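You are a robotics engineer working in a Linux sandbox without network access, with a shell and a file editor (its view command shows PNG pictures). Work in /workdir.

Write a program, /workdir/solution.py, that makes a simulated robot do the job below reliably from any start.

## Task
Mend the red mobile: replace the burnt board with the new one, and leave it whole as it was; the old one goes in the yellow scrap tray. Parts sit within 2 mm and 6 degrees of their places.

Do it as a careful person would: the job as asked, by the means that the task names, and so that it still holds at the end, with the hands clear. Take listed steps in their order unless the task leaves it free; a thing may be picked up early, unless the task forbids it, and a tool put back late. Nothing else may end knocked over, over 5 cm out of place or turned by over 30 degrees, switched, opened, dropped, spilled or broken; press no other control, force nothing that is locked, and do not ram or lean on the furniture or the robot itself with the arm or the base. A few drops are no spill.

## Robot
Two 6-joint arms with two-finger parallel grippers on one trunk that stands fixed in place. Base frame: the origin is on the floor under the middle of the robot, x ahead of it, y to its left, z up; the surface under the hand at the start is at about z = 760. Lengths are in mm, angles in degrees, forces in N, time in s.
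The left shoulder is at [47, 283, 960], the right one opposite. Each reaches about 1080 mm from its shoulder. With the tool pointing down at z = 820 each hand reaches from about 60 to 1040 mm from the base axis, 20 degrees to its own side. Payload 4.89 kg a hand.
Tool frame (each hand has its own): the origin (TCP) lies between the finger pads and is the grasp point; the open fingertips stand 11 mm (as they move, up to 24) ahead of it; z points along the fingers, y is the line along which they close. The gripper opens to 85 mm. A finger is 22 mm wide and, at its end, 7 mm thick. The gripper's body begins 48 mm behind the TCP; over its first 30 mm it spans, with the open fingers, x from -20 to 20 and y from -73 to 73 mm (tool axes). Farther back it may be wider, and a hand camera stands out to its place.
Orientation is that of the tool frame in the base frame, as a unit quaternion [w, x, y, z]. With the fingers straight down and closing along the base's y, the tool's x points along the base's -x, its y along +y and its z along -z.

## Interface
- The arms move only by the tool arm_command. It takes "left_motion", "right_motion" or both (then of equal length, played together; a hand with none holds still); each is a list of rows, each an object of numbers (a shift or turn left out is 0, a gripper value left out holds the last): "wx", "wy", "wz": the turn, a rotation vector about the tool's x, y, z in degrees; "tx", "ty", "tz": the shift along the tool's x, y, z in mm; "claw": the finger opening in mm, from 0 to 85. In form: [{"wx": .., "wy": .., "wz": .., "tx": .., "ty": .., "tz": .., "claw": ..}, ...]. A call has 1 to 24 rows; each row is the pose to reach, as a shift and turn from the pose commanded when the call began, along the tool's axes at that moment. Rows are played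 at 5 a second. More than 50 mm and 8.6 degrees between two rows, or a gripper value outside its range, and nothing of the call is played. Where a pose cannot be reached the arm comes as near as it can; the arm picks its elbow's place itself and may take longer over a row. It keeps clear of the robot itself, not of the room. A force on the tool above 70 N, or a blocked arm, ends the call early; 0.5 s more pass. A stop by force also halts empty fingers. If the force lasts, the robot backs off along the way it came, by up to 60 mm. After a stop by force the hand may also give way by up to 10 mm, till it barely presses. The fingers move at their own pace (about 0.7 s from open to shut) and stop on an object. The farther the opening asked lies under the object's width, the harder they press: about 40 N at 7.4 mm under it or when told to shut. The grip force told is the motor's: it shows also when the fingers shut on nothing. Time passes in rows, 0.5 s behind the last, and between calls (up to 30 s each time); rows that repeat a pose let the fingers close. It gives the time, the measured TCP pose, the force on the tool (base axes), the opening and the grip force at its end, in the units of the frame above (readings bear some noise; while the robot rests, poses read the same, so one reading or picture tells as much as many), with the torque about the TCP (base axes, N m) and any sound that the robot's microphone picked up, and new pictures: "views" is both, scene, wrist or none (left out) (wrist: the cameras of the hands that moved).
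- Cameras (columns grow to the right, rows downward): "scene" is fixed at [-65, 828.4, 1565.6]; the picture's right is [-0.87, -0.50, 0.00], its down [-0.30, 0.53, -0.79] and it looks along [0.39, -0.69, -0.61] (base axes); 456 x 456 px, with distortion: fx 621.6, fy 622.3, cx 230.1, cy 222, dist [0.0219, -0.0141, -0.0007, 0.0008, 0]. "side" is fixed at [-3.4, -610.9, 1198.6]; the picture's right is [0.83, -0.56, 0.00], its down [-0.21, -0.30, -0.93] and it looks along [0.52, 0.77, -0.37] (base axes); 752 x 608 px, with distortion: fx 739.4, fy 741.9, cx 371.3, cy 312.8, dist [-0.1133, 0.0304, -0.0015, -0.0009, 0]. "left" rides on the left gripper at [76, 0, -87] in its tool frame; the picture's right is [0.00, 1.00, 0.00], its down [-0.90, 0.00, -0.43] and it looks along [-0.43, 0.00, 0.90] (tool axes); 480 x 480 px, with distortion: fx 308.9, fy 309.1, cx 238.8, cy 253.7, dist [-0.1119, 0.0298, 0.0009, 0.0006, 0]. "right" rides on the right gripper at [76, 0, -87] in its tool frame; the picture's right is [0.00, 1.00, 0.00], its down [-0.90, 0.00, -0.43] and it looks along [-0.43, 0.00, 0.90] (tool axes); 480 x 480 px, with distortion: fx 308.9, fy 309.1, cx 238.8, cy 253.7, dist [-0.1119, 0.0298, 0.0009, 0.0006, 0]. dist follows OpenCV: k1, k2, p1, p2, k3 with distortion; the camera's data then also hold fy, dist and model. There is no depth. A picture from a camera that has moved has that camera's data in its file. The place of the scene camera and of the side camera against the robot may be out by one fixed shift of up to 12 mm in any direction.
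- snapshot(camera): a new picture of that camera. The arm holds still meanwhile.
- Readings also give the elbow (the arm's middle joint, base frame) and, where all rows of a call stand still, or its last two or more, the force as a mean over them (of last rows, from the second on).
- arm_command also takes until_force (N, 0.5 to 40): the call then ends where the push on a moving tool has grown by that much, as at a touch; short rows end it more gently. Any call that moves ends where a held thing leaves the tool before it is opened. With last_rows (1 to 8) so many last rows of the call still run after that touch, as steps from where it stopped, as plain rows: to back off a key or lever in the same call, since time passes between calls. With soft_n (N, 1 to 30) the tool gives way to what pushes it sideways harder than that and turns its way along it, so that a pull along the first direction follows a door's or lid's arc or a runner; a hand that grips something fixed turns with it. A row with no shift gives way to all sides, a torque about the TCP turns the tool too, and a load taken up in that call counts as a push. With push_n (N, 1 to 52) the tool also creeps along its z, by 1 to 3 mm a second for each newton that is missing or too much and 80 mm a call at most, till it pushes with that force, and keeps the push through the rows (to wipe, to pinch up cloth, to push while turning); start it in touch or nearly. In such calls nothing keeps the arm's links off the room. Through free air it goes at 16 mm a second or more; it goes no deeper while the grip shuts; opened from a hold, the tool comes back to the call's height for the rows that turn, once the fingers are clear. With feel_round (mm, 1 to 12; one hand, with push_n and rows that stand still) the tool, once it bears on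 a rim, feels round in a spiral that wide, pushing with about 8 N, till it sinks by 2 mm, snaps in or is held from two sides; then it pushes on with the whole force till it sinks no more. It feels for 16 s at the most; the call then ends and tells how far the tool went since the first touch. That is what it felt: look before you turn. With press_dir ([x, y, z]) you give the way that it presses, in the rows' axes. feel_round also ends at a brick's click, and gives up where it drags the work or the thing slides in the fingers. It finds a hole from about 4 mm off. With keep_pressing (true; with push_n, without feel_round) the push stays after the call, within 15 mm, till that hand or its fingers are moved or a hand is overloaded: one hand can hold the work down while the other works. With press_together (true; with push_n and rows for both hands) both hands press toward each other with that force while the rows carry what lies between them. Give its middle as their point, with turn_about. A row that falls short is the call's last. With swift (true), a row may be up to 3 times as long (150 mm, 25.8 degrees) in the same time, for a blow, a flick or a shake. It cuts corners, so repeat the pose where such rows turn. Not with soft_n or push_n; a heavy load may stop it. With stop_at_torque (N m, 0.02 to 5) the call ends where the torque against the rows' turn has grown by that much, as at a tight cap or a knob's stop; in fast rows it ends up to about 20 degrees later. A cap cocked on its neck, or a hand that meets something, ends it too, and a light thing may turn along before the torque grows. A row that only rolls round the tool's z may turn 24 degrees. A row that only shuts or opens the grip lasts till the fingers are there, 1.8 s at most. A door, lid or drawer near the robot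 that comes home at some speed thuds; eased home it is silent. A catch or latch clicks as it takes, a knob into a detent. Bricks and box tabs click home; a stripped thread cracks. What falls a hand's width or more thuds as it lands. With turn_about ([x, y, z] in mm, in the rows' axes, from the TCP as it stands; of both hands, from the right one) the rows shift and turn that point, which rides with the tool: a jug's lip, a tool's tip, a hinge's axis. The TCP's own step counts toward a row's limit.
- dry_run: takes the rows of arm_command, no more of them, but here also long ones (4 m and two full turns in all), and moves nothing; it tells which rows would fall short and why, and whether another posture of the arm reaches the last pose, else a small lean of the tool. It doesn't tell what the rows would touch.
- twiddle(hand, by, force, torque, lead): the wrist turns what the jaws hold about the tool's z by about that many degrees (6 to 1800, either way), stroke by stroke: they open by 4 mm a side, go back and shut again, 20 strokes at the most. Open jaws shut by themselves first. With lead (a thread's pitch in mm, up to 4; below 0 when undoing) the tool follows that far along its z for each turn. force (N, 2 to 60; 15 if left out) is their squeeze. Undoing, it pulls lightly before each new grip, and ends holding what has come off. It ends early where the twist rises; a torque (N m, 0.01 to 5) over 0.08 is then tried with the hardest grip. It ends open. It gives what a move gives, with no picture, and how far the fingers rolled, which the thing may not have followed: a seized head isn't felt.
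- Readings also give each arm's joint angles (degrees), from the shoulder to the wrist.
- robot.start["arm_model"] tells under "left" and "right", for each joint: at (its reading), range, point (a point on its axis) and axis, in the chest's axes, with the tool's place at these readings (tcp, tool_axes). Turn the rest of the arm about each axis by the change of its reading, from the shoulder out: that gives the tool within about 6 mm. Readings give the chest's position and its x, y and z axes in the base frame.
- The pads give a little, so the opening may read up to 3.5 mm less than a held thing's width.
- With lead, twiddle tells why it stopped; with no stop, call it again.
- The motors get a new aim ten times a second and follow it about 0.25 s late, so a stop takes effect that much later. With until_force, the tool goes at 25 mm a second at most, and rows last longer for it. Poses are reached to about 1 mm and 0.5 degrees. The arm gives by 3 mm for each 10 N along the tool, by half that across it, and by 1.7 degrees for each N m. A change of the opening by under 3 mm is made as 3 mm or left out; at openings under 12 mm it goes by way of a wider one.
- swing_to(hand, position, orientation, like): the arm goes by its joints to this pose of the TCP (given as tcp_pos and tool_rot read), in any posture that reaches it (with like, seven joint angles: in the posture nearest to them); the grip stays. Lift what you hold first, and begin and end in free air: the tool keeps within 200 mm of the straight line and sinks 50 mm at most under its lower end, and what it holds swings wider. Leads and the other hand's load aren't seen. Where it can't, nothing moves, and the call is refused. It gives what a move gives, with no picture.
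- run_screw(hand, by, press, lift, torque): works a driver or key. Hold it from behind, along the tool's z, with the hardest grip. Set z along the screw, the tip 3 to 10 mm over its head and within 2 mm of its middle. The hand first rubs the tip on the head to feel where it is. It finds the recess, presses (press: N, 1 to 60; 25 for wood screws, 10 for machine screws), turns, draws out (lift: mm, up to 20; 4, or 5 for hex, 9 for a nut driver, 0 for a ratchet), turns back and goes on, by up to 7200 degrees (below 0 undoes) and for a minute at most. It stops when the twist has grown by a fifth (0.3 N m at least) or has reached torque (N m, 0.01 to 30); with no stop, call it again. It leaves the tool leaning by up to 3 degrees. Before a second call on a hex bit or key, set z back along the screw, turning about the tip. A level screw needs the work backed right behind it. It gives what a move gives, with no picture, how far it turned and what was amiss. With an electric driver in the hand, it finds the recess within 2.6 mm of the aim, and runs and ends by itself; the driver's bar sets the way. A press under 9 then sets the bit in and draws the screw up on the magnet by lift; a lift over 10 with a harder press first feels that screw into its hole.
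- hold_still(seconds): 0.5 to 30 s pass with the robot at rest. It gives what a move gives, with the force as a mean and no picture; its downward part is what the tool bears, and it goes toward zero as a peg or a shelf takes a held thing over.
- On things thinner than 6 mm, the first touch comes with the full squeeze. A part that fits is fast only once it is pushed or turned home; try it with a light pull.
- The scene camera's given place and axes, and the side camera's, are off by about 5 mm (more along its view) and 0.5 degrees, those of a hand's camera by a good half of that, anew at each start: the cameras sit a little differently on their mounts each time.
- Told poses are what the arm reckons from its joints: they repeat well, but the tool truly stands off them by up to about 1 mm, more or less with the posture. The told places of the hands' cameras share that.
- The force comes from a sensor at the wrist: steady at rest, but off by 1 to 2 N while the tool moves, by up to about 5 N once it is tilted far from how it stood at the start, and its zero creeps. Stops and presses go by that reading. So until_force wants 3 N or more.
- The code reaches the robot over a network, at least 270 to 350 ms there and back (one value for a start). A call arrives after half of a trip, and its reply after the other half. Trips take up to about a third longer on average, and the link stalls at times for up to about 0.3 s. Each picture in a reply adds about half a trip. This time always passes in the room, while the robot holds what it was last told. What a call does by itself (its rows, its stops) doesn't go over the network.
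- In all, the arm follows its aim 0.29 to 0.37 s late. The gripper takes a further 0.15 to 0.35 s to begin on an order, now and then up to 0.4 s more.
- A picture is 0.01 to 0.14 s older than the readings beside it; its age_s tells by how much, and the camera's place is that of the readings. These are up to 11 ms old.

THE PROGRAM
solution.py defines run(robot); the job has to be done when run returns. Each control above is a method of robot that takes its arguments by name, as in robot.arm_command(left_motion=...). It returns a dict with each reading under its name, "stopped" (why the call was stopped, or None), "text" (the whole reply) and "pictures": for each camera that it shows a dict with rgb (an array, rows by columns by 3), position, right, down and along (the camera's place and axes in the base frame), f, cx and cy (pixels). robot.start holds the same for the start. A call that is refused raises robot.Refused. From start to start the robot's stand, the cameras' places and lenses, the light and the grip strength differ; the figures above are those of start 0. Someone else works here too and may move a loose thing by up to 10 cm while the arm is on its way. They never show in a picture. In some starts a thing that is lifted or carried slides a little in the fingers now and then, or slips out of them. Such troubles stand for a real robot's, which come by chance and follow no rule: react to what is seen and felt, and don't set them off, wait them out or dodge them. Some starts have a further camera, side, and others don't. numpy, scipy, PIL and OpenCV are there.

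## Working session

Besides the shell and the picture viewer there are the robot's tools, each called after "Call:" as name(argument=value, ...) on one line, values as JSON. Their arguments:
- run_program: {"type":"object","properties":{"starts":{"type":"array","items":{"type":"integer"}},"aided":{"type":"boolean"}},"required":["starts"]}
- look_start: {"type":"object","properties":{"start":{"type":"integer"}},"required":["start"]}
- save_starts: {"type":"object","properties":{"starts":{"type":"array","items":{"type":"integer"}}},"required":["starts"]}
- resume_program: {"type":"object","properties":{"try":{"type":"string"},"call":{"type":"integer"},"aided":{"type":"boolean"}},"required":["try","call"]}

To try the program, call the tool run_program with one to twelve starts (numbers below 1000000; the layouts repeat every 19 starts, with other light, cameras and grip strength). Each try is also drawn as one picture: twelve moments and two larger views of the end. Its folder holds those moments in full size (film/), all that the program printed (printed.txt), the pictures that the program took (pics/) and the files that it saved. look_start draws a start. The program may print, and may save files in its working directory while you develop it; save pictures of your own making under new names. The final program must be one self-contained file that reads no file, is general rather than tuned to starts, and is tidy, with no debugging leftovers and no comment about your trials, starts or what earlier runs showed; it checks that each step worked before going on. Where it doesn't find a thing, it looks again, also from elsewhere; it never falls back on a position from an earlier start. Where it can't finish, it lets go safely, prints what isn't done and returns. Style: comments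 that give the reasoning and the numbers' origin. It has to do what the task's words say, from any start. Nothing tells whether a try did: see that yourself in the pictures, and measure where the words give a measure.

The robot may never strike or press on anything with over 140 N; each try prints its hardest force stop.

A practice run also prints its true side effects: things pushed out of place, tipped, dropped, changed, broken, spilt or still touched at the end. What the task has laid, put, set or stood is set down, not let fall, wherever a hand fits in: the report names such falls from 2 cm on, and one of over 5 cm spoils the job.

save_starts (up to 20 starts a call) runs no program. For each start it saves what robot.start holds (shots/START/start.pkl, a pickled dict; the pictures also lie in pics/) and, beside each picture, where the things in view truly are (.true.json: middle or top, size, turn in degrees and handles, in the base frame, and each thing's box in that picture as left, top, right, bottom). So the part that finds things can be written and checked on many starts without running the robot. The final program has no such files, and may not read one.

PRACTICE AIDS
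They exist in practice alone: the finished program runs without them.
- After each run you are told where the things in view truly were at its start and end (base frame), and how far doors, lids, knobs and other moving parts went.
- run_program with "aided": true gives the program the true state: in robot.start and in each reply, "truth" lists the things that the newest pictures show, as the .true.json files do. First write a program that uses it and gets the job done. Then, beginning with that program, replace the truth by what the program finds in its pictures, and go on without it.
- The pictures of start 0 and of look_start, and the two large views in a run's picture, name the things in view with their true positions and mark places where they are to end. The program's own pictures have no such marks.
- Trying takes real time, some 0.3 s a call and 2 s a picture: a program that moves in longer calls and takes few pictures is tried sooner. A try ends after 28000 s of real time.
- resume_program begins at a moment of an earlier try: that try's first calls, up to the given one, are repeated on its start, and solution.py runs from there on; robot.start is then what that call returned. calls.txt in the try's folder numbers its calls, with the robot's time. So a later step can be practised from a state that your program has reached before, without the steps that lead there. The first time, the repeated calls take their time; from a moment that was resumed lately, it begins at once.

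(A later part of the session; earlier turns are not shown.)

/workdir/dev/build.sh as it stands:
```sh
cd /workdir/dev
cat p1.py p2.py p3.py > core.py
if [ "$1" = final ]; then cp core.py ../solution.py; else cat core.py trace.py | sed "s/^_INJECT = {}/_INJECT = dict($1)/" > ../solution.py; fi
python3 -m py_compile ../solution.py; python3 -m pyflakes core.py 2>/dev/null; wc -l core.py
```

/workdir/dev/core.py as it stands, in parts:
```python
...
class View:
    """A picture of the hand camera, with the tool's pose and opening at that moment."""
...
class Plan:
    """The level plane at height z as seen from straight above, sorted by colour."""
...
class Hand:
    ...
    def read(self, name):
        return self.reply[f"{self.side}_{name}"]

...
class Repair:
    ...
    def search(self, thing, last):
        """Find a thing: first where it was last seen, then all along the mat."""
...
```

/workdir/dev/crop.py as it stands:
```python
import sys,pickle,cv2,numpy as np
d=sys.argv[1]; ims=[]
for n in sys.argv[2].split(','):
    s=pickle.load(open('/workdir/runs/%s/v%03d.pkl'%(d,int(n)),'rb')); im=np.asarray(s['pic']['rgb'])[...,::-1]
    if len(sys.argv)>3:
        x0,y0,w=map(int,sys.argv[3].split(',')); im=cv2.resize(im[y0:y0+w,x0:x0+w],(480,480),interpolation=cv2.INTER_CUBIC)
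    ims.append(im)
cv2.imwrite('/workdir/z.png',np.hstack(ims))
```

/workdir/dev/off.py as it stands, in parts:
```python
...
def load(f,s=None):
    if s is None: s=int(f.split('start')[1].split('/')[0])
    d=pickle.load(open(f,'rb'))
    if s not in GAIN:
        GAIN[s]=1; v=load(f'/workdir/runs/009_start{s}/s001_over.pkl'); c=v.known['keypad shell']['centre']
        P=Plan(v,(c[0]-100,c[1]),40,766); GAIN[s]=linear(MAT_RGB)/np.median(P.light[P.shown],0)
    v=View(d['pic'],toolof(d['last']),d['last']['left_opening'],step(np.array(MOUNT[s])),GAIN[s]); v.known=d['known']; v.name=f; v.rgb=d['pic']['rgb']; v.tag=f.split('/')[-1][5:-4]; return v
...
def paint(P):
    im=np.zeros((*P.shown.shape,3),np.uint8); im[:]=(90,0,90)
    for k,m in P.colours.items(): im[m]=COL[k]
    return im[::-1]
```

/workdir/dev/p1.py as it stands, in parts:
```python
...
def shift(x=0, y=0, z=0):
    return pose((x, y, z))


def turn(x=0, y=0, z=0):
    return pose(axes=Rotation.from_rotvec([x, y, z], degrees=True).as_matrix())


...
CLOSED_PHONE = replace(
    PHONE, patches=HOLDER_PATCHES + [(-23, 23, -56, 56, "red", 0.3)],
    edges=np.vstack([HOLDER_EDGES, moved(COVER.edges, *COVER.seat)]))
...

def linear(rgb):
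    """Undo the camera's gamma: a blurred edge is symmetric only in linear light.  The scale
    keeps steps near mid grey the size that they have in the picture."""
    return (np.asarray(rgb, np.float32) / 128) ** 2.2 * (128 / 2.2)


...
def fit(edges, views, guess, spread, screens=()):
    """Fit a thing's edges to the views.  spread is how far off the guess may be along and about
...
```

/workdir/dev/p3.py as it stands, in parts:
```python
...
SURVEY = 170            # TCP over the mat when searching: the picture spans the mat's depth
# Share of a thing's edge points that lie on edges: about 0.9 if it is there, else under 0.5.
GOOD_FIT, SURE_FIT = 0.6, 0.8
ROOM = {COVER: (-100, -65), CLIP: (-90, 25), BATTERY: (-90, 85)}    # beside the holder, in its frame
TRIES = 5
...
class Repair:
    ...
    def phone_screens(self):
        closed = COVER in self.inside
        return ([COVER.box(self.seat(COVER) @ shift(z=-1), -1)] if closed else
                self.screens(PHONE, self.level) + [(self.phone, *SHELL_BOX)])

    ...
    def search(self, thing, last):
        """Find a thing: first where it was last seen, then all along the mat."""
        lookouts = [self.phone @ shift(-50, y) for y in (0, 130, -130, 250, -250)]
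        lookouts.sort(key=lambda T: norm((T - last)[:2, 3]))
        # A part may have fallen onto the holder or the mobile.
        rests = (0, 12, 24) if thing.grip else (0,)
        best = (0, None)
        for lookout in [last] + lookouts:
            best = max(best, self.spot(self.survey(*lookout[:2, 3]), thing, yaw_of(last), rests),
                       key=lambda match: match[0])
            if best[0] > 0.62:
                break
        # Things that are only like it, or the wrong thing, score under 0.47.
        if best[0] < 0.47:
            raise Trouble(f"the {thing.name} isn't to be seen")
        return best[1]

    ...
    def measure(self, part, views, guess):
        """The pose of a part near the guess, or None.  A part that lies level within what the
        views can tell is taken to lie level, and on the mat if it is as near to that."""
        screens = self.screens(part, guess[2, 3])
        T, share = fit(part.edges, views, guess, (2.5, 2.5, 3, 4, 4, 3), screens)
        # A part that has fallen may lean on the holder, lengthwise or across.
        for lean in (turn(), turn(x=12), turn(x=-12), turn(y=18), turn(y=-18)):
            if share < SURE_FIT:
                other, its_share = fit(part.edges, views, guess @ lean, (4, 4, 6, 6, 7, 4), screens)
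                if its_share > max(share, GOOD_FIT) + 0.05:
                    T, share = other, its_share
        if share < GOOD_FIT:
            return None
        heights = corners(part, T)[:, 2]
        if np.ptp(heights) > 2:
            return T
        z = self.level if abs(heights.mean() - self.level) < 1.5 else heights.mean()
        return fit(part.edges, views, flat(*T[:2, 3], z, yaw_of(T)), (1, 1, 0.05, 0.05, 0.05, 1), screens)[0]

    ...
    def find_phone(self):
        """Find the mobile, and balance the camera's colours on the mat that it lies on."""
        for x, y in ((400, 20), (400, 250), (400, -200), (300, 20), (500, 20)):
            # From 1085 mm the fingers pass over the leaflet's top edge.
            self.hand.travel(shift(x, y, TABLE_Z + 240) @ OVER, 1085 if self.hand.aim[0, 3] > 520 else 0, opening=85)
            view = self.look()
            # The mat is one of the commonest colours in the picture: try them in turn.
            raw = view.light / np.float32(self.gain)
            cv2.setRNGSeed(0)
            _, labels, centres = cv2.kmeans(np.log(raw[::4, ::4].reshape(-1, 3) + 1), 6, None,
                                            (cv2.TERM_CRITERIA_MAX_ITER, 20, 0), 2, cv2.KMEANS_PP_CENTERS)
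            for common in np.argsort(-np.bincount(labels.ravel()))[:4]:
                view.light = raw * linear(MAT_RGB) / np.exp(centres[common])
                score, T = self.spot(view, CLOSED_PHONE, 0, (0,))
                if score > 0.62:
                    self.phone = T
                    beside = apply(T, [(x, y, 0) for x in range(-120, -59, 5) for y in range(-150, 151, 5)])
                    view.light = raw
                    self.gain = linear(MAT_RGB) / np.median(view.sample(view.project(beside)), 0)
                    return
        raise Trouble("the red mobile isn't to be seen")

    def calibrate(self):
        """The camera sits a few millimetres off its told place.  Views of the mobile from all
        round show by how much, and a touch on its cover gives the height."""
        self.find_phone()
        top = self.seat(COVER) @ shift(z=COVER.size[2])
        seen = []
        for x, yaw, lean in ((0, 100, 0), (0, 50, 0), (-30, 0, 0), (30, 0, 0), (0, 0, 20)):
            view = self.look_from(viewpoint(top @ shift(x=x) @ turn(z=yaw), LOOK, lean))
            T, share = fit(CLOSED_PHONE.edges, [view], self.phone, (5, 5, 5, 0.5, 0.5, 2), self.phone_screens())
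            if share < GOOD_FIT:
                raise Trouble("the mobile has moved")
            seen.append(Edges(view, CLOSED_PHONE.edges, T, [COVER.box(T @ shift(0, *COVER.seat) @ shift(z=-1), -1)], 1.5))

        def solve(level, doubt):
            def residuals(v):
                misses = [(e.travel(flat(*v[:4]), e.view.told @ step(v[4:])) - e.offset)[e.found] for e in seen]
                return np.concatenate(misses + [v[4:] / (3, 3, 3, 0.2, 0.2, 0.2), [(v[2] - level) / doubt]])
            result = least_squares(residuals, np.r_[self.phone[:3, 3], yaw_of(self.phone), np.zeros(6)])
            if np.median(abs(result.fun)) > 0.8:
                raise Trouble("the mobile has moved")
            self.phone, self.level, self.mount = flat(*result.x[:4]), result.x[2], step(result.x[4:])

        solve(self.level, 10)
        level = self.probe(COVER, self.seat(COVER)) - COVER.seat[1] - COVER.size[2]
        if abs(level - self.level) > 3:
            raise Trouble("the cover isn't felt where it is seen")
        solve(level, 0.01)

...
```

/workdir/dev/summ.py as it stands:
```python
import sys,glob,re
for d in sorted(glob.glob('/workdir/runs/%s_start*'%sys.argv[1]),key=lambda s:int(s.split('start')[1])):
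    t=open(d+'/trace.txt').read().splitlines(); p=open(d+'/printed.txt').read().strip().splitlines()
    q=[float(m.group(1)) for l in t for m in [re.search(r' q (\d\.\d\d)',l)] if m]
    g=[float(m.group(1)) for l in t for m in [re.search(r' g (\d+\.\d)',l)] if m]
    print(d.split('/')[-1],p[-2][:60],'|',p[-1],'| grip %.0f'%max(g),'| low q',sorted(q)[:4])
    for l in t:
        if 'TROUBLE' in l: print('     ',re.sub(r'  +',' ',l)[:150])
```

```bash
cd /workdir; for s in 10 11; do echo == $s; grep -B4 -A7 "TROUBLE" runs/026_start$s/trace.txt | grep -v "fit n\|view_phone\|> let_go\|> locate" | cut -c1-150; done; echo == 9; grep -B8 "TROUBLE" runs/026_start9/trace.txt | cut -c1-150; python3 dev/summ.py 026 | grep -v TROUBLE | cut -c1-130
```

```text
== 10
119 207.6            . {'until_force': 3.0} [514.7, 146.2, 799.7] F [-0.5, 0.5, 1.1] op 38.0 g 0.0  
121 210.4            . {} [514.8, 146.2, 799.9] F [-0.6, 0.4, 1.0] op 28.1 g 44.3  
124 217.3          . {} [506.8, -1.7, 828.6] F [-0.1, 0.6, 0.9] op 16.9 g 0.1 stopped in row 11 (left hand): the held thing left the tool; the comma 
124 217.3  TROUBLE put_in stopped in row 11 (left hand): the held thing left the tool; the commanded pose is now the measured one
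125 218.4          . {} [506.8, -1.7, 828.6] F [0.3, 0.4, 1.3] op 26.8 g 0.1  
127 220.7            TRUTH new board [509.0, 6.0, 790.0] 2.0 15 [776.0, 804.0]
== 11
 73 136.3            . {} [454.2, -79.3, 813.1] F [0.6, 0.4, 0.9] op 34.0 g 24.6  
 74 138.7    > set_down ([364.4 25.5 765.5 y-0.1 t0.0])
 76 143.0            . {} [364.5, 25.1, 827.8] F [0.8, 0.3, 0.0] op 25.2 g 0.0 stopped in row 11 (left hand): the held thing left the tool; the comma 
 76 143.0    TROUBLE set_down stopped in row 11 (left hand): the held thing left the tool; the commanded pose is now the measured one
 77 144.6          . {} [364.6, 25.0, 827.9] F [1.0, 0.0, 0.2] op 35.3 g 0.1  
 80 148.2            TRUTH small battery [369.0, 15.0, 769.0] 4.0 0 [766.0, 772.0]
--
 99 179.0            . {} [367.6, 15.6, 791.1] F [1.4, 0.2, 0.7] op 34.0 g 24.1  
100 181.4    > set_down ([324.5 85.7 765.5 y-0.1 t0.0])
102 185.0            . {} [335.7, 68.0, 828.0] F [1.4, -0.5, 0.6] op 25.2 g 0.0 stopped in row 5 (left hand): the held thing left the tool; the comman
102 185.0    TROUBLE set_down stopped in row 5 (left hand): the held thing left the tool; the commanded pose is now the measured one
103 186.6          . {} [335.7, 68.1, 828.2] F [1.4, -0.4, 0.7] op 35.3 g 0.0  
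106 190.3            TRUTH small battery [339.0, 45.0, 769.0] 3.0 0 [766.0, 772.0]
--
203 356.0            . {'until_force': 3.0} [324.7, 115.4, 790.4] F [0.4, 0.5, 1.0] op 44.3 g 0.0  
205 358.3            . {} [324.7, 115.4, 790.5] F [0.2, 0.5, 0.5] op 34.0 g 24.3  
207 362.2          . {} [324.6, 115.4, 826.7] F [-0.3, 0.2, 0.6] op 25.2 g 0.1 stopped in row 4 (left hand): the held thing left the tool; the comman 
207 362.2  TROUBLE put_in stopped in row 4 (left hand): the held thing left the tool; the commanded pose is now the measured one
208 363.9          . {} [324.6, 115.4, 826.8] F [-0.2, 0.2, 0.3] op 35.3 g 0.1  
211 367.6            TRUTH small battery [321.0, 115.0, 769.0] 5.0 0 [766.0, 772.0]
== 9
  0   0.0        TRUTH new board [465.0, 165.0, 777.0] 0.0 0 [773.0, 780.0]
  0   0.0        TRUTH keypad shell [455.0, -10.0, 787.0] 0.0 0 [782.0, 791.0]
  0   0.0        TRUTH battery cover [455.0, -10.0, 792.0] 0.0 0 [786.0, 798.0]
  0   0.0        TRUTH scrap tray [445.0, -215.0, 775.0] 0.0 0 [766.0, 784.0]
  2   4.8  > calibrate ()
  6  14.2    < spot (v1 mobile 0 (0)) = (0.69 [450.9 -4.8 766.0 y-0.0 t0.0])
  8  20.7       fit n334 (v2) q 0.52 [ 1.81  6.72  2.08  0.06 -0.12  0.27] -> [452.7 2.0 768.1 y0.3 t0.1]
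  8  20.7  TROUBLE calibrate the mobile has moved
026_start0 The mobile is mended. | calls 244 time 441.9 pics 68 | grip 40 | low q [0.79, 0.79, 0.82, 0.82]
026_start1 The mobile is mended. | calls 243 time 429.8 pics 67 | grip 30 | low q [0.52, 0.79, 0.79, 0.8]
026_start2 The mobile is mended. | calls 245 time 416.5 pics 67 | grip 28 | low q [0.71, 0.74, 0.74, 0.76]
026_start4 The mobile is mended. | calls 245 time 443.1 pics 67 | grip 30 | low q [0.81, 0.81, 0.82, 0.83]
026_start5 The mobile is mended. | calls 244 time 427.2 pics 67 | grip 33 | low q [0.8, 0.8, 0.84, 0.85]
026_start7 The mobile is mended. | calls 243 time 437.0 pics 67 | grip 31 | low q [0.79, 0.81, 0.82, 0.83]
026_start8 The mobile is mended. | calls 243 time 420.8 pics 67 | grip 35 | low q [0.83, 0.85, 0.86, 0.87]
026_start9 The mobile is mended. | calls 251 time 445.6 pics 69 | grip 31 | low q [0.52, 0.81, 0.81, 0.82]
026_start10 The mobile is mended. | calls 271 time 449.2 pics 77 | grip 45 | low q [0.23, 0.26, 0.3, 0.3]
026_start11 The mobile is mended. | calls 324 time 563.5 pics 95 | grip 28 | low q [0.07, 0.15, 0.15, 0.16]
026_start13 The mobile is mended. | calls 242 time 430.7 pics 67 | grip 44 | low q [0.83, 0.83, 0.83, 0.84]
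026_start14 The mobile is mended. | calls 243 time 433.1 pics 67 | grip 44 | low q [0.78, 0.83, 0.84, 0.85]
```

```bash
cd /workdir; grep -B2 -A3 "q 0.52" runs/026_start1/trace.txt | cut -c1-150; sed -n 8,18p runs/026_start9/trace.txt | cut -c1-150; grep "q 0.7[0-6]" runs/026_start2/trace.txt | cut -c1-150; sed -n '/TROUBLE/,/> pick/p' runs/026_start10/trace.txt | cut -c1-150 | head -30; python3 dev/crop.py 026_start9 1,2,3
```

```text
207 367.1      > locate (cover)
211 371.7           fit n130 (v58 v59) q 0.94 [0.12 0.18 0.61 0.43 0.23 0.14] -> [395.5 -124.6 766.5 y0.3 t0.5]
211 371.7           fit n130 (v58 v59) q 0.52 [ 0.14 -0.25  0.11  0.02  0.   -0.02] -> [395.6 -124.9 765.8 y0.3 t0.0]
211 371.7        < measure (cover (v58 v59) [395.3 -124.8 765.9 y0.1 t0.1]) = [395.6 -124.9 765.8 y0.3 t0.0]
211 371.7      < locate  = [395.6 -124.9 765.8 y0.3 t0.0]
214 379.0            . {'until_force': 3.0} [395.6, -124.7, 790.2] F [-0.3, 0.5, -0.3] op 57.3 g 0.0  
  8  20.7  TROUBLE calibrate the mobile has moved
  8  20.7  > let_go ()
  9  22.5          . {} [458.0, -3.0, 854.6] F [0.3, 0.3, 0.4] op 85.2 g 0.1  
 11  26.4  > calibrate ()
 13  30.6    < spot (v3 mobile 0 (0)) = (0.69 [451.5 -6.2 766.0 y-0.0 t0.0])
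 15  36.8       fit n334 (v4) q 0.82 [ 1.09 -8.23  2.87  0.04  0.31  0.27] -> [452.6 -14.4 768.9 y0.3 t0.3]
 17  40.2       fit n334 (v5) q 0.93 [-2.19 -4.24  3.15  0.33  0.41  0.29] -> [449.3 -10.4 769.2 y0.3 t0.5]
 19  43.5       fit n334 (v6) q 0.96 [-1.27  0.78  3.18  0.62  0.23  0.37] -> [450.2 -5.4 769.2 y0.4 t0.7]
 21  45.7       fit n334 (v7) q 0.98 [-1.16  0.4   3.07  0.5  -0.15  0.15] -> [450.3 -5.8 769.1 y0.2 t0.5]
 23  48.1       fit n334 (v8) q 0.84 [-1.36  1.06  1.37  0.29  0.4   0.16] -> [450.1 -5.1 767.4 y0.2 t0.5]
 23  48.1    > probe (cover [455.1 -9.1 786.4 y-0.1 t0.0])
 68 120.0               fit n236 (v18 v19) q 0.74 [-0.07  0.4   0.01 -0.01 -0.01  0.03] -> [454.4 -59.0 765.5 y-0.3 t0.0]
 68 120.0             fit n236 (v18 v19) q 0.74 [ 0.    0.    0.02 -0.01 -0.    0.  ] -> [454.4 -59.0 765.5 y-0.3 t0.0]
 68 120.0             fit n79 (v18 v19) q 0.76 [-0.03  0.13  0.46  0.01  1.18  0.12] -> [454.3 -78.9 788.0 y-0.2 t1.2]
204 349.2         fit n58 (v54 v55) q 0.71 [-0.03  0.04  0.31  0.12  0.46 -0.06] -> [454.5 -41.4 789.6 y-0.4 t0.5]
124 217.3  TROUBLE put_in stopped in row 11 (left hand): the held thing left the tool; the commanded pose is now the measured one
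124 217.3  > let_go ()
125 218.4          . {} [506.8, -1.7, 828.6] F [0.3, 0.4, 1.3] op 26.8 g 0.1  
125 218.4    > locate (new board)
127 220.7            TRUTH new board [509.0, 6.0, 790.0] 2.0 15 [776.0, 804.0]
129 222.8         fit n74 (v34 v35) q 0.26 [ 1.34 -4.22  5.55  0.98 -1.09  1.1 ] -> [507.6 -36.5 806.9 y1.0 t1.8]
129 222.8         fit n74 (v34 v35) q 0.30 [ 2.3  -5.2   3.66  0.01  4.78 -1.45] -> [508.6 -37.5 805.0 y-1.6 t4.9]
129 222.8         fit n74 (v34 v35) q 0.32 [ 2.75 -6.45  3.26  6.81 -1.36  3.43] -> [509.0 -39.2 803.2 y3.5 t19.3]
129 222.8         fit n74 (v34 v35) q 0.34 [ 1.46 -7.66 -2.73  4.36 -3.27  0.38] -> [507.7 -40.3 800.2 y0.4 t7.8]
129 222.8         fit n74 (v34 v35) q 0.30 [-1.98 -5.61  2.56 -1.12 -2.37 -7.26] -> [505.2 -37.9 804.4 y-6.8 t15.8]
129 222.8         fit n74 (v34 v35) q 0.23 [ 3.61 -1.67  9.37  1.67 13.25  1.47] -> [506.8 -34.0 811.4 y1.6 t5.0]
129 222.8      < measure (new board (v34 v35) [506.3 -32.2 801.4 y-0.1 t0.5]) = None
129 222.8      > search (new board [506.3 -32.2 801.4 y-0.1 t0.5])
131 225.4        < spot (v36 new board -0.13 (0 12 24)) = (0.68 [508.2 4.3 777.3 y-0.1 t0.0])
131 225.4      < search  = [508.2 4.3 777.3 y-0.1 t0.0]
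135 232.2         fit n74 (v37 v38) q 1.00 [  0.38   1.37   8.46 -15.1   -0.41   2.24] -> [508.5 5.7 785.8 y2.1 t15.1]
135 232.2      < measure (new board (v37 v38) [508.2 4.3 777.3 y-0.1 t0.0]) = [508.5 5.7 785.8 y2.1 t15.1]
135 232.2    < locate  = [508.5 5.7 785.8 y2.1 t15.1]
135 232.2  > put_in (new board)
135 232.2    > view_phone (-12)
139 236.4         fit n236 (v39 v40) q 0.99 [ 0.05 -0.29 -0.1  -0.01  0.01 -0.04] -> [504.9 -59.6 765.2 y-0.2 t0.0]
139 236.4    < view_phone  = (v39 v40)
139 236.4    > pick (new board)
```

View /workdir/z.png

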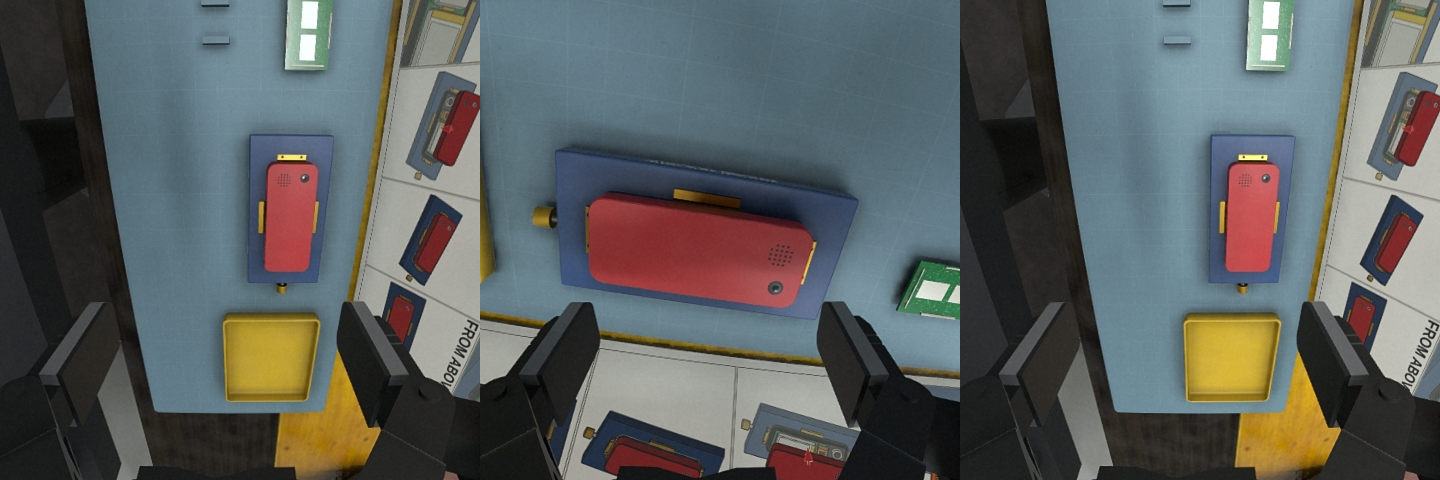

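```bash
cd /workdir; python3 - <<'EOF'
import glob,re,collections
D=collections.defaultdict(list)
for f in glob.glob('runs/02[3-6]_start*/trace.txt'):
    for l in open(f):
        m=re.search(r'spot \(v\d+ ([a-z ]+) .*= \((-?\d\.\d\d)',l)
        if m: D[m.group(1)].append(float(m.group(2)))
for k,v in D.items(): print(k,len(v),sorted(v)[:12],'median',sorted(v)[len(v)//2])
EOF
cat > dev/t8.py <<'EOF'
import sys,pickle
sys.path.insert(0,'/workdir/dev')
from core import *
from off import paint
ims=[]
for a in sys.argv[1:]:
    d,n=a.split(':'); s=pickle.load(open('/workdir/runs/%s/v%03d.pkl'%(d,int(n)),'rb')); s2=pickle.load(open('/workdir/runs/%s/v%03d.pkl'%(d,8),'rb'))
    v=View(s['pic'],s['tool'],s['opening'],s['mount'],s2['gain'])
    z=779; eye,along=v.camera[:3,3],v.camera[:3,2]
    P=Plan(v,eye+along*(z-eye[2])/along[2],0.9*(eye[2]-z),z); ims.append(cv2.resize(paint(P),(480,480),interpolation=cv2.INTER_NEAREST))
cv2.imwrite('/workdir/z.png',np.hstack(ims))
EOF
grep -H "spot (v1 " runs/02[3-6]_start*/trace.txt | sed -E 's/runs.(.*).trace.*= \((....).*/\2 \1/' | sort | head -5; python3 dev/t8.py 026_start9:1 026_start0:1
```

```text
mobile 33 [0.1, 0.18, 0.31, 0.61, 0.65, 0.66, 0.68, 0.69, 0.69, 0.69, 0.71, 0.72] median 0.76
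new board 29 [0.68, 0.73, 0.74, 0.74, 0.75, 0.76, 0.76, 0.76, 0.77, 0.77, 0.77, 0.77] median 0.78
scrap tray 92 [0.74, 0.76, 0.76, 0.76, 0.76, 0.76, 0.77, 0.77, 0.77, 0.77, 0.77, 0.77] median 0.9
cover 2 [0.86, 0.87] median 0.87
aerial clip 4 [0.89, 0.9, 0.92, 0.96] median 0.92
battery 3 [0.89, 0.89, 0.92] median 0.89
0.10 026_start0
0.18 026_start0
0.31 026_start0
0.61 026_start0
0.65 026_start14
```

View /workdir/z.png

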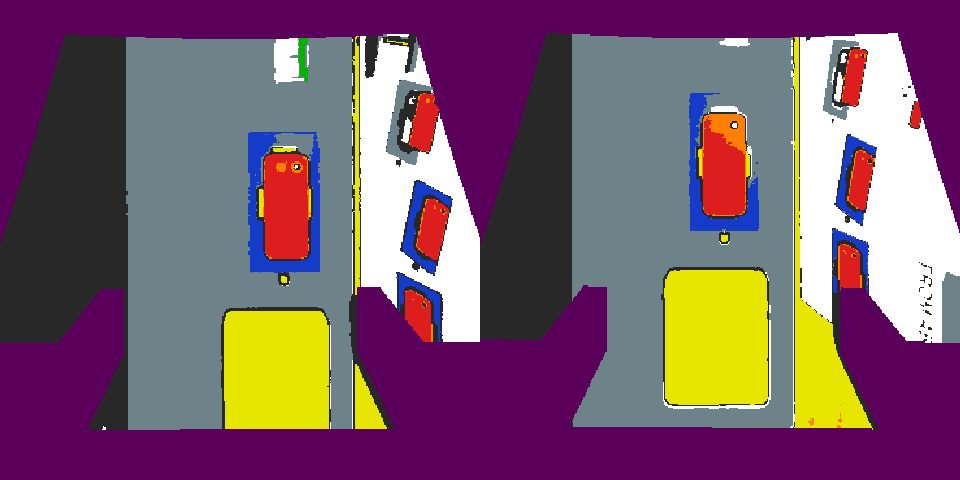

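```bash
cd /workdir/dev; python3 - <<'EOF'
def rep(a,b):
    global s
    assert s.count(a)==1,(s.count(a),a)
    s=s.replace(a,b)
s=open('p1.py').read()
s+='''

def best_fit(edges, views, guesses, spread, screens=()):
    """Fit from one guess after the other, until a fit leaves no doubt; gives the best."""
    best = guesses[0], 0.0
    for guess in guesses:
        if best[1] < SURE_FIT:
            best = max(best, fit(edges, views, guess, spread, screens), key=lambda found: found[1])
    return best
'''
rep('''def linear(rgb):''','''# A fit's share of edge points on edges: about 0.9 for the right thing, else 0.5 at the most.
GOOD_FIT, SURE_FIT = 0.6, 0.8
# A colour match's score: about 0.8 for the right thing, less in glare, 0.45 at most for others.
GOOD_MATCH, SURE_MATCH = 0.5, 0.62


def linear(rgb):''')
open('p1.py','w').write(s)
s=open('p3.py').read()
rep("# Share of a thing's edge points that lie on edges: about 0.9 if it is there, else under 0.5.\nGOOD_FIT, SURE_FIT = 0.6, 0.8\n","")
i=s.index("        T, share = fit(part.edges, views, guess, (2.5, 2.5, 3, 4, 4, 3), screens)"); j=s.index("        if share < GOOD_FIT:\n            return None")
s=s[:i]+'''        T, share = fit(part.edges, views, guess, (2.5, 2.5, 3, 4, 4, 3), screens)
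        if share < GOOD_FIT:
            # A part that has fallen may lean on the holder, lengthwise or across.
            leans = turn(), turn(x=12), turn(x=-12), turn(y=18), turn(y=-18)
            T, share = best_fit(part.edges, views, [guess @ lean for lean in leans], (4, 4, 6, 6, 7, 4), screens)
'''+s[j:]
rep('''            if best[0] > 0.62:
                break
        # Things that are only like it, or the wrong thing, score under 0.47.
        if best[0] < 0.47:
''','''            if best[0] > SURE_MATCH:
                break
        if best[0] < GOOD_MATCH:
''')
rep("((400, 20), (400, 250), (400, -200), (300, 20), (500, 20))","((400, 60), (400, 260), (400, -140), (300, 60), (500, 60))")
rep("                if score > 0.62:","                if score > GOOD_MATCH:")
rep('''            T, share = fit(CLOSED_PHONE.edges, [view], self.phone, (5, 5, 5, 0.5, 0.5, 2), self.phone_screens())
''','''            T, share = best_fit(CLOSED_PHONE.edges, [view], guesses, (5, 5, 5, 0.5, 0.5, 2), self.phone_screens())
''')
rep('''        seen = []
''','''        guesses = [self.phone @ shift(x, y) for x in (0, -8, 8) for y in (0, -8, 8)]
        seen = []
''')
open('p3.py','w').write(s)
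EOF
sh build.sh drop=1
```

```text
928 core.py
```

Call:
run_program(starts=[113,114,115,116,117,118], aided=true)

```text
start 113: the program ran to its end; ended at 344 s after 199 calls; force stops 0; side effects: none; picture: runs/027_start113/film.png
truly, at the start (base frame, mm): new board middle [465.0, 165.0, 777.0], turned -90.0 degrees; keypad shell middle [455.0, -10.0, 787.0], turned -90.0 degrees; battery cover middle [455.0, -10.0, 792.0], turned -90.0 degrees; yellow scrap tray top [445.0, -215.0, 770.0], turned -90.0 degrees; leaflet middle [645.0, 30.0, 893.0], turned -90.0 degrees; precision screwdriver middle [786.0, -228.0, 770.0], turned 60.0 degrees; cleaning brush middle [812.0, -267.0, 772.0], turned 63.0 degrees; suction cup middle [650.0, 290.0, 781.0], turned 90.0 degrees; screwdriver swivel cap middle [816.0, -175.0, 770.0], turned to -0.0 degrees (shut 0.0, open 360.0); sim card middle [780.0, -405.0, 762.0], turned 92.0 degrees; phone holder middle [455.0, -17.0, 775.0], turned -90.0 degrees; sim card middle [780.0, -426.0, 762.0], turned -177.0 degrees; fingerprint sensor middle [811.0, -420.0, 763.0], turned 86.0 degrees; volume key middle [762.0, -458.0, 763.0], turned 67.0 degrees; repair mat middle [875.0, -325.0, 762.0], turned 90.0 degrees; scrap tray middle [445.0, -215.0, 775.0], turned -90.0 degrees
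truly, at the end (base frame, mm): new board middle [465.0, 165.0, 777.0], turned -90.0 degrees; small battery middle [455.0, -30.0, 791.0], turned -90.0 degrees; keypad shell middle [455.0, -10.0, 787.0], turned -90.0 degrees; aerial clip middle [409.0, 13.0, 777.0], turned -90.0 degrees; battery cover middle [324.0, -75.0, 772.0], turned -90.0 degrees; burnt board middle [455.0, -22.0, 790.0], turned -90.0 degrees; yellow scrap tray top [445.0, -215.0, 770.0], turned -90.0 degrees; job board middle [405.0, -10.0, 766.0], turned -90.0 degrees; phone holder middle [455.0, -17.0, 775.0], turned -90.0 degrees; leaflet middle [645.0, 30.0, 893.0], turned -90.0 degrees; scrap tray middle [445.0, -215.0, 775.0], turned -90.0 degrees; picture frame strut middle [475.0, -676.0, 798.0], turned to 0.0 degrees (shut -88.0, open 0.0); picture frame middle [553.0, -676.0, 818.0], turned 90.0 degrees; suction cup middle [650.0, 290.0, 781.0], turned 90.0 degrees
truly, parts that move: screwdriver swivel cap turns from 0 (shut) to 360 (open) degrees: -0 at the start, -0 to -0 on the way, -0 at the end; picture frame strut turns from -88 (shut) to 0 (open) degrees: 0 at the start, 0 to 0 on the way, 0 at the end
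Trouble: the held thing left the tool.
Trouble: the held thing left the tool.
Trouble: the fingers didn't get down beside the aerial clip.
Trouble: the fingers didn't get down beside the aerial clip.
Trouble: the fingers didn't get down beside the aerial clip.
Trouble: the fingers didn't get down beside the aerial clip.
Not done: take off the aerial clip, take off the battery, scrap the burnt board, put in the new board, put in the battery, put in the aerial clip, put in the cover, see that the burnt board is still in the tray.
calls 199 time 344.0 pics 60

start 114: the program ran to its end; ended at 319 s after 184 calls; force stops 0; side effects: none; picture: runs/027_start114/film.png
truly, at the start (base frame, mm): new board middle [415.0, 215.0, 777.0], turned -90.0 degrees; keypad shell middle [405.0, 40.0, 787.0], turned -90.0 degrees; battery cover middle [405.0, 40.0, 792.0], turned -90.0 degrees; yellow scrap tray top [395.0, -165.0, 770.0], turned -90.0 degrees; suction cup middle [600.0, 340.0, 781.0], turned 90.0 degrees; leaflet middle [595.0, 80.0, 893.0], turned -90.0 degrees; warming plate middle [635.0, 600.0, 794.0], turned 90.0 degrees; magnifying glass middle [795.0, 510.0, 769.0], turned 98.0 degrees; precision screwdriver middle [736.0, -178.0, 770.0], turned 60.0 degrees; screwdriver swivel cap middle [766.0, -125.0, 770.0], turned to -0.0 degrees (shut 0.0, open 360.0); cleaning brush middle [762.0, -217.0, 772.0], turned 63.0 degrees; scrap tray middle [395.0, -165.0, 775.0], turned -90.0 degrees; inner frame middle [784.0, -58.0, 766.0], turned -1.0 degrees; back cover middle [789.0, -55.0, 761.0], turned 0.0 degrees; warming plate heat dial middle [714.0, 677.0, 788.0], turned to 0.0 degrees (shut 0.0, open 240.0); swollen battery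 middle [925.0, 349.0, 764.0], turned 98.0 degrees
truly, at the end (base frame, mm): new board middle [415.0, 215.0, 777.0], turned -90.0 degrees; small battery middle [405.0, 20.0, 791.0], turned -90.0 degrees; keypad shell middle [405.0, 40.0, 787.0], turned -90.0 degrees; aerial clip middle [334.0, 62.0, 769.0], turned -87.0 degrees; battery cover middle [285.0, -25.0, 772.0], turned -90.0 degrees; burnt board middle [405.0, 28.0, 790.0], turned -90.0 degrees; yellow scrap tray top [395.0, -165.0, 770.0], turned -90.0 degrees; job board middle [355.0, 40.0, 766.0], turned -90.0 degrees; phone holder middle [405.0, 33.0, 775.0], turned -90.0 degrees; leaflet middle [595.0, 80.0, 893.0], turned -90.0 degrees; scrap tray middle [395.0, -165.0, 775.0], turned -90.0 degrees; picture frame strut middle [425.0, -626.0, 798.0], turned to 0.0 degrees (shut -88.0, open 0.0); picture frame middle [503.0, -626.0, 818.0], turned 90.0 degrees; suction cup middle [600.0, 340.0, 781.0], turned 90.0 degrees
truly, parts that move: screwdriver swivel cap turns from 0 (shut) to 360 (open) degrees: -0 at the start, -0 to -0 on the way, -0 at the end; warming plate heat dial turns from 0 (shut) to 240 (open) degrees: 0 at the start, 0 to 0 on the way, 0 at the end; picture frame strut turns from -88 (shut) to 0 (open) degrees: 0 at the start, 0 to 0 on the way, 0 at the end
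Trouble: the held thing left the tool.
Trouble: the held thing left the tool.
Trouble: the aerial clip isn't felt where it is seen.
Trouble: the fingers didn't get down beside the aerial clip.
Trouble: the aerial clip isn't felt where it is seen.
Trouble: the aerial clip isn't felt where it is seen.
Not done: take off the aerial clip, take off the battery, scrap the burnt board, put in the new board, put in the battery, put in the aerial clip, put in the cover, see that the burnt board is still in the tray.
calls 184 time 318.4 pics 56

start 115: the program ran to its end; ended at 175 s after 107 calls; force stops 0; side effects: none; picture: runs/027_start115/film.png
truly, at the start (base frame, mm): new board middle [515.0, 115.0, 777.0], turned -90.0 degrees; keypad shell middle [505.0, -60.0, 787.0], turned -90.0 degrees; battery cover middle [505.0, -60.0, 792.0], turned -90.0 degrees; yellow scrap tray top [495.0, -265.0, 770.0], turned -90.0 degrees; scrap tray middle [495.0, -265.0, 775.0], turned -90.0 degrees; precision screwdriver middle [836.0, -277.0, 770.0], turned 61.0 degrees; cleaning brush middle [862.0, -317.0, 772.0], turned 63.0 degrees; sim card middle [830.0, -455.0, 762.0], turned 92.0 degrees; screwdriver swivel cap middle [866.0, -225.0, 770.0], turned to -0.0 degrees (shut 0.0, open 360.0); leaflet middle [695.0, -20.0, 893.0], turned -90.0 degrees; sim tray middle [837.0, -498.0, 765.0], turned 95.0 degrees; suction cup middle [700.0, 240.0, 781.0], turned 90.0 degrees; repair mat middle [925.0, -375.0, 762.0], turned 90.0 degrees; inner frame middle [885.0, -158.0, 766.0], turned -1.0 degrees; pry tool middle [924.0, -260.0, 763.0], turned 54.0 degrees; phone holder middle [505.0, -67.0, 775.0], turned -90.0 degrees
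truly, at the end (base frame, mm): new board middle [515.0, 115.0, 777.0], turned -90.0 degrees; small battery middle [505.0, -80.0, 791.0], turned -90.0 degrees; keypad shell middle [505.0, -60.0, 787.0], turned -90.0 degrees; aerial clip middle [505.0, -42.0, 793.0], turned -90.0 degrees; battery cover middle [432.0, -103.0, 772.0], turned -90.0 degrees; burnt board middle [505.0, -72.0, 790.0], turned -90.0 degrees; yellow scrap tray top [495.0, -265.0, 770.0], turned -90.0 degrees; job board middle [455.0, -60.0, 766.0], turned -90.0 degrees; phone holder middle [505.0, -67.0, 775.0], turned -90.0 degrees; scrap tray middle [495.0, -265.0, 775.0], turned -90.0 degrees; leaflet middle [695.0, -20.0, 893.0], turned -90.0 degrees; picture frame strut middle [525.0, -726.0, 798.0], turned to 0.0 degrees (shut -88.0, open 0.0); picture frame middle [603.0, -726.0, 818.0], turned 90.0 degrees; suction cup middle [700.0, 240.0, 781.0], turned 90.0 degrees
truly, parts that move: screwdriver swivel cap turns from 0 (shut) to 360 (open) degrees: -0 at the start, -0 to -0 on the way, -0 at the end; picture frame strut turns from -88 (shut) to 0 (open) degrees: 0 at the start, 0 to 0 on the way, 0 at the end
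Trouble: the held thing left the tool.
Trouble: there is no room for the cover.
Trouble: there is no room for the cover.
Trouble: there is no room for the cover.
Trouble: there is no room for the cover.
Not done: take off the cover, take off the aerial clip, take off the battery, scrap the burnt board, put in the new board, put in the battery, put in the aerial clip, put in the cover, see that the burnt board is still in the tray.
calls 107 time 174.7 pics 37

start 116: the program ran to its end; ended at 447 s after 247 calls; force stops 0; side effects: none; picture: runs/027_start116/film.png
truly, at the start (base frame, mm): new board middle [465.0, 115.0, 777.0], turned -90.0 degrees; keypad shell middle [455.0, -60.0, 787.0], turned -90.0 degrees; battery cover middle [455.0, -60.0, 792.0], turned -90.0 degrees; yellow scrap tray top [445.0, -265.0, 770.0], turned -90.0 degrees; scrap tray middle [445.0, -265.0, 775.0], turned -90.0 degrees; suction cup middle [650.0, 240.0, 781.0], turned 90.0 degrees; leaflet middle [645.0, -20.0, 893.0], turned -90.0 degrees; phone holder middle [455.0, -67.0, 775.0], turned -90.0 degrees; precision screwdriver middle [786.0, -278.0, 770.0], turned 60.0 degrees; cleaning brush middle [812.0, -317.0, 772.0], turned 63.0 degrees; job board middle [405.0, -60.0, 766.0], turned -90.0 degrees; screwdriver swivel cap middle [816.0, -225.0, 770.0], turned to -0.0 degrees (shut 0.0, open 360.0); sim card middle [780.0, -455.0, 762.0], turned 92.0 degrees; sim card middle [780.0, -476.0, 762.0], turned -177.0 degrees; warming plate middle [685.0, 500.0, 794.0], turned 90.0 degrees; inner frame middle [834.0, -158.0, 766.0], turned -1.0 degrees
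truly, at the end (base frame, mm): new board middle [465.0, 115.0, 777.0], turned -90.0 degrees; small battery middle [455.0, -80.0, 791.0], turned -90.0 degrees; keypad shell middle [455.0, -60.0, 787.0], turned -90.0 degrees; aerial clip middle [388.0, -29.0, 769.0], turned -90.0 degrees; battery cover middle [324.0, -125.0, 772.0], turned -90.0 degrees; burnt board middle [455.0, -72.0, 790.0], turned -90.0 degrees; yellow scrap tray top [445.0, -265.0, 770.0], turned -90.0 degrees; job board middle [405.0, -60.0, 766.0], turned -90.0 degrees; phone holder middle [455.0, -67.0, 775.0], turned -90.0 degrees; leaflet middle [645.0, -20.0, 893.0], turned -90.0 degrees; scrap tray middle [445.0, -265.0, 775.0], turned -90.0 degrees; picture frame strut middle [475.0, -726.0, 798.0], turned to 0.0 degrees (shut -88.0, open 0.0); picture frame middle [553.0, -726.0, 818.0], turned 90.0 degrees; suction cup middle [650.0, 240.0, 781.0], turned 90.0 degrees
truly, parts that move: screwdriver swivel cap turns from 0 (shut) to 360 (open) degrees: -0 at the start, -0 to -0 on the way, -0 at the end; picture frame strut turns from -88 (shut) to 0 (open) degrees: 0 at the start, 0 to 0 on the way, 0 at the end
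Trouble: the held thing left the tool.
Trouble: the cover can't be measured.
Trouble: the cover can't be measured.
Trouble: the held thing left the tool.
Trouble: the fingers didn't get down beside the aerial clip.
Trouble: the fingers didn't get down beside the aerial clip.
Trouble: the fingers didn't get down beside the aerial clip.
Trouble: the fingers didn't get down beside the aerial clip.
Not done: take off the aerial clip, take off the battery, scrap the burnt board, put in the new board, put in the battery, put in the aerial clip, put in the cover, see that the burnt board is still in the tray.
calls 247 time 447.2 pics 83

start 117: the program ran to its end; ended at 348 s after 201 calls; force stops 0; side effects: none; picture: runs/027_start117/film.png
truly, at the start (base frame, mm): new board middle [415.0, 165.0, 777.0], turned -90.0 degrees; keypad shell middle [405.0, -10.0, 787.0], turned -90.0 degrees; battery cover middle [405.0, -10.0, 792.0], turned -90.0 degrees; yellow scrap tray top [395.0, -215.0, 770.0], turned -90.0 degrees; suction cup middle [600.0, 290.0, 781.0], turned 90.0 degrees; sim card middle [730.0, -405.0, 762.0], turned 92.0 degrees; cleaning brush middle [762.0, -267.0, 772.0], turned 63.0 degrees; sim card middle [730.0, -426.0, 762.0], turned -177.0 degrees; volume key middle [713.0, -457.0, 763.0], turned 67.0 degrees; sim tray middle [737.0, -448.0, 765.0], turned 95.0 degrees; fingerprint sensor middle [761.0, -419.0, 763.0], turned 86.0 degrees; precision screwdriver middle [736.0, -227.0, 770.0], turned 61.0 degrees; leaflet middle [595.0, 30.0, 893.0], turned -90.0 degrees; repair mat middle [825.0, -325.0, 762.0], turned 90.0 degrees; speaker cover middle [797.0, -450.0, 763.0], turned 76.0 degrees; screwdriver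 swivel cap middle [766.0, -175.0, 770.0], turned to -0.0 degrees (shut 0.0, open 360.0)
truly, at the end (base frame, mm): new board middle [415.0, 165.0, 777.0], turned -90.0 degrees; small battery middle [405.0, -30.0, 791.0], turned -90.0 degrees; keypad shell middle [405.0, -10.0, 787.0], turned -90.0 degrees; aerial clip middle [359.0, 10.0, 777.0], turned -90.0 degrees; battery cover middle [265.0, -75.0, 772.0], turned -90.0 degrees; burnt board middle [405.0, -22.0, 790.0], turned -90.0 degrees; yellow scrap tray top [395.0, -215.0, 770.0], turned -90.0 degrees; job board middle [355.0, -10.0, 766.0], turned -90.0 degrees; phone holder middle [405.0, -17.0, 775.0], turned -90.0 degrees; leaflet middle [595.0, 30.0, 893.0], turned -90.0 degrees; scrap tray middle [395.0, -215.0, 775.0], turned -90.0 degrees; picture frame strut middle [425.0, -676.0, 798.0], turned to 0.0 degrees (shut -88.0, open 0.0); picture frame middle [503.0, -676.0, 818.0], turned 90.0 degrees; suction cup middle [600.0, 290.0, 781.0], turned 90.0 degrees
truly, parts that move: screwdriver swivel cap turns from 0 (shut) to 360 (open) degrees: -0 at the start, -0 to -0 on the way, -0 at the end; picture frame strut turns from -88 (shut) to 0 (open) degrees: 0 at the start, 0 to 0 on the way, 0 at the end
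Trouble: the held thing left the tool.
Trouble: the held thing left the tool.
Trouble: the fingers didn't get down beside the aerial clip.
Trouble: the fingers didn't get down beside the aerial clip.
Trouble: the fingers didn't get down beside the aerial clip.
Trouble: the fingers didn't get down beside the aerial clip.
Not done: take off the aerial clip, take off the battery, scrap the burnt board, put in the new board, put in the battery, put in the aerial clip, put in the cover, see that the burnt board is still in the tray.
calls 201 time 347.5 pics 62

start 118: the program ran to its end; ended at 426 s after 236 calls; force stops 0; side effects: none; picture: runs/027_start118/film.png
truly, at the start (base frame, mm): new board middle [465.0, 165.0, 777.0], turned -90.0 degrees; keypad shell middle [455.0, -10.0, 787.0], turned -90.0 degrees; battery cover middle [455.0, -10.0, 792.0], turned -90.0 degrees; yellow scrap tray top [445.0, -215.0, 770.0], turned -90.0 degrees; leaflet middle [645.0, 30.0, 893.0], turned -90.0 degrees; cleaning brush middle [812.0, -267.0, 772.0], turned 63.0 degrees; sim card middle [780.0, -405.0, 762.0], turned 92.0 degrees; precision screwdriver middle [786.0, -227.0, 770.0], turned 61.0 degrees; sim card middle [780.0, -426.0, 762.0], turned -177.0 degrees; suction cup middle [650.0, 290.0, 781.0], turned 90.0 degrees; volume key middle [763.0, -457.0, 763.0], turned 67.0 degrees; scrap tray middle [445.0, -215.0, 775.0], turned -90.0 degrees; sim tray middle [787.0, -448.0, 765.0], turned 95.0 degrees; screwdriver swivel cap middle [816.0, -175.0, 770.0], turned to -0.0 degrees (shut 0.0, open 360.0); repair mat middle [875.0, -325.0, 762.0], turned 90.0 degrees; phone holder middle [455.0, -17.0, 775.0], turned -90.0 degrees
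truly, at the end (base frame, mm): new board middle [465.0, 165.0, 777.0], turned -90.0 degrees; small battery middle [387.0, 48.0, 769.0], turned -88.0 degrees; keypad shell middle [454.0, -9.0, 787.0], turned -89.0 degrees; aerial clip middle [365.0, 13.0, 769.0], turned -91.0 degrees; battery cover middle [324.0, -165.0, 772.0], turned -90.0 degrees; burnt board middle [454.0, -22.0, 790.0], turned -89.0 degrees; yellow scrap tray top [445.0, -215.0, 770.0], turned -90.0 degrees; job board middle [405.0, -10.0, 766.0], turned -90.0 degrees; phone holder middle [454.0, -17.0, 775.0], turned -89.0 degrees; leaflet middle [645.0, 30.0, 893.0], turned -90.0 degrees; scrap tray middle [445.0, -215.0, 775.0], turned -90.0 degrees; picture frame strut middle [475.0, -676.0, 798.0], turned to 0.0 degrees (shut -88.0, open 0.0); picture frame middle [553.0, -676.0, 818.0], turned 90.0 degrees; suction cup middle [650.0, 290.0, 781.0], turned 90.0 degrees
truly, parts that move: screwdriver swivel cap turns from 0 (shut) to 360 (open) degrees: -0 at the start, -0 to -0 on the way, -0 at the end; picture frame strut turns from -88 (shut) to 0 (open) degrees: 0 at the start, 0 to 0 on the way, 0 at the end
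Trouble: the held thing left the tool.
Trouble: the held thing left the tool.
Trouble: the held thing left the tool.
Trouble: the fingers didn't get down beside the battery.
Trouble: the fingers didn't get down beside the battery.
Trouble: the fingers didn't get down beside the battery.
Trouble: the fingers didn't get down beside the battery.
Not done: take off the battery, scrap the burnt board, put in the new board, put in the battery, put in the aerial clip, put in the cover, see that the burnt board is still in the tray.
calls 236 time 425.5 pics 69
```

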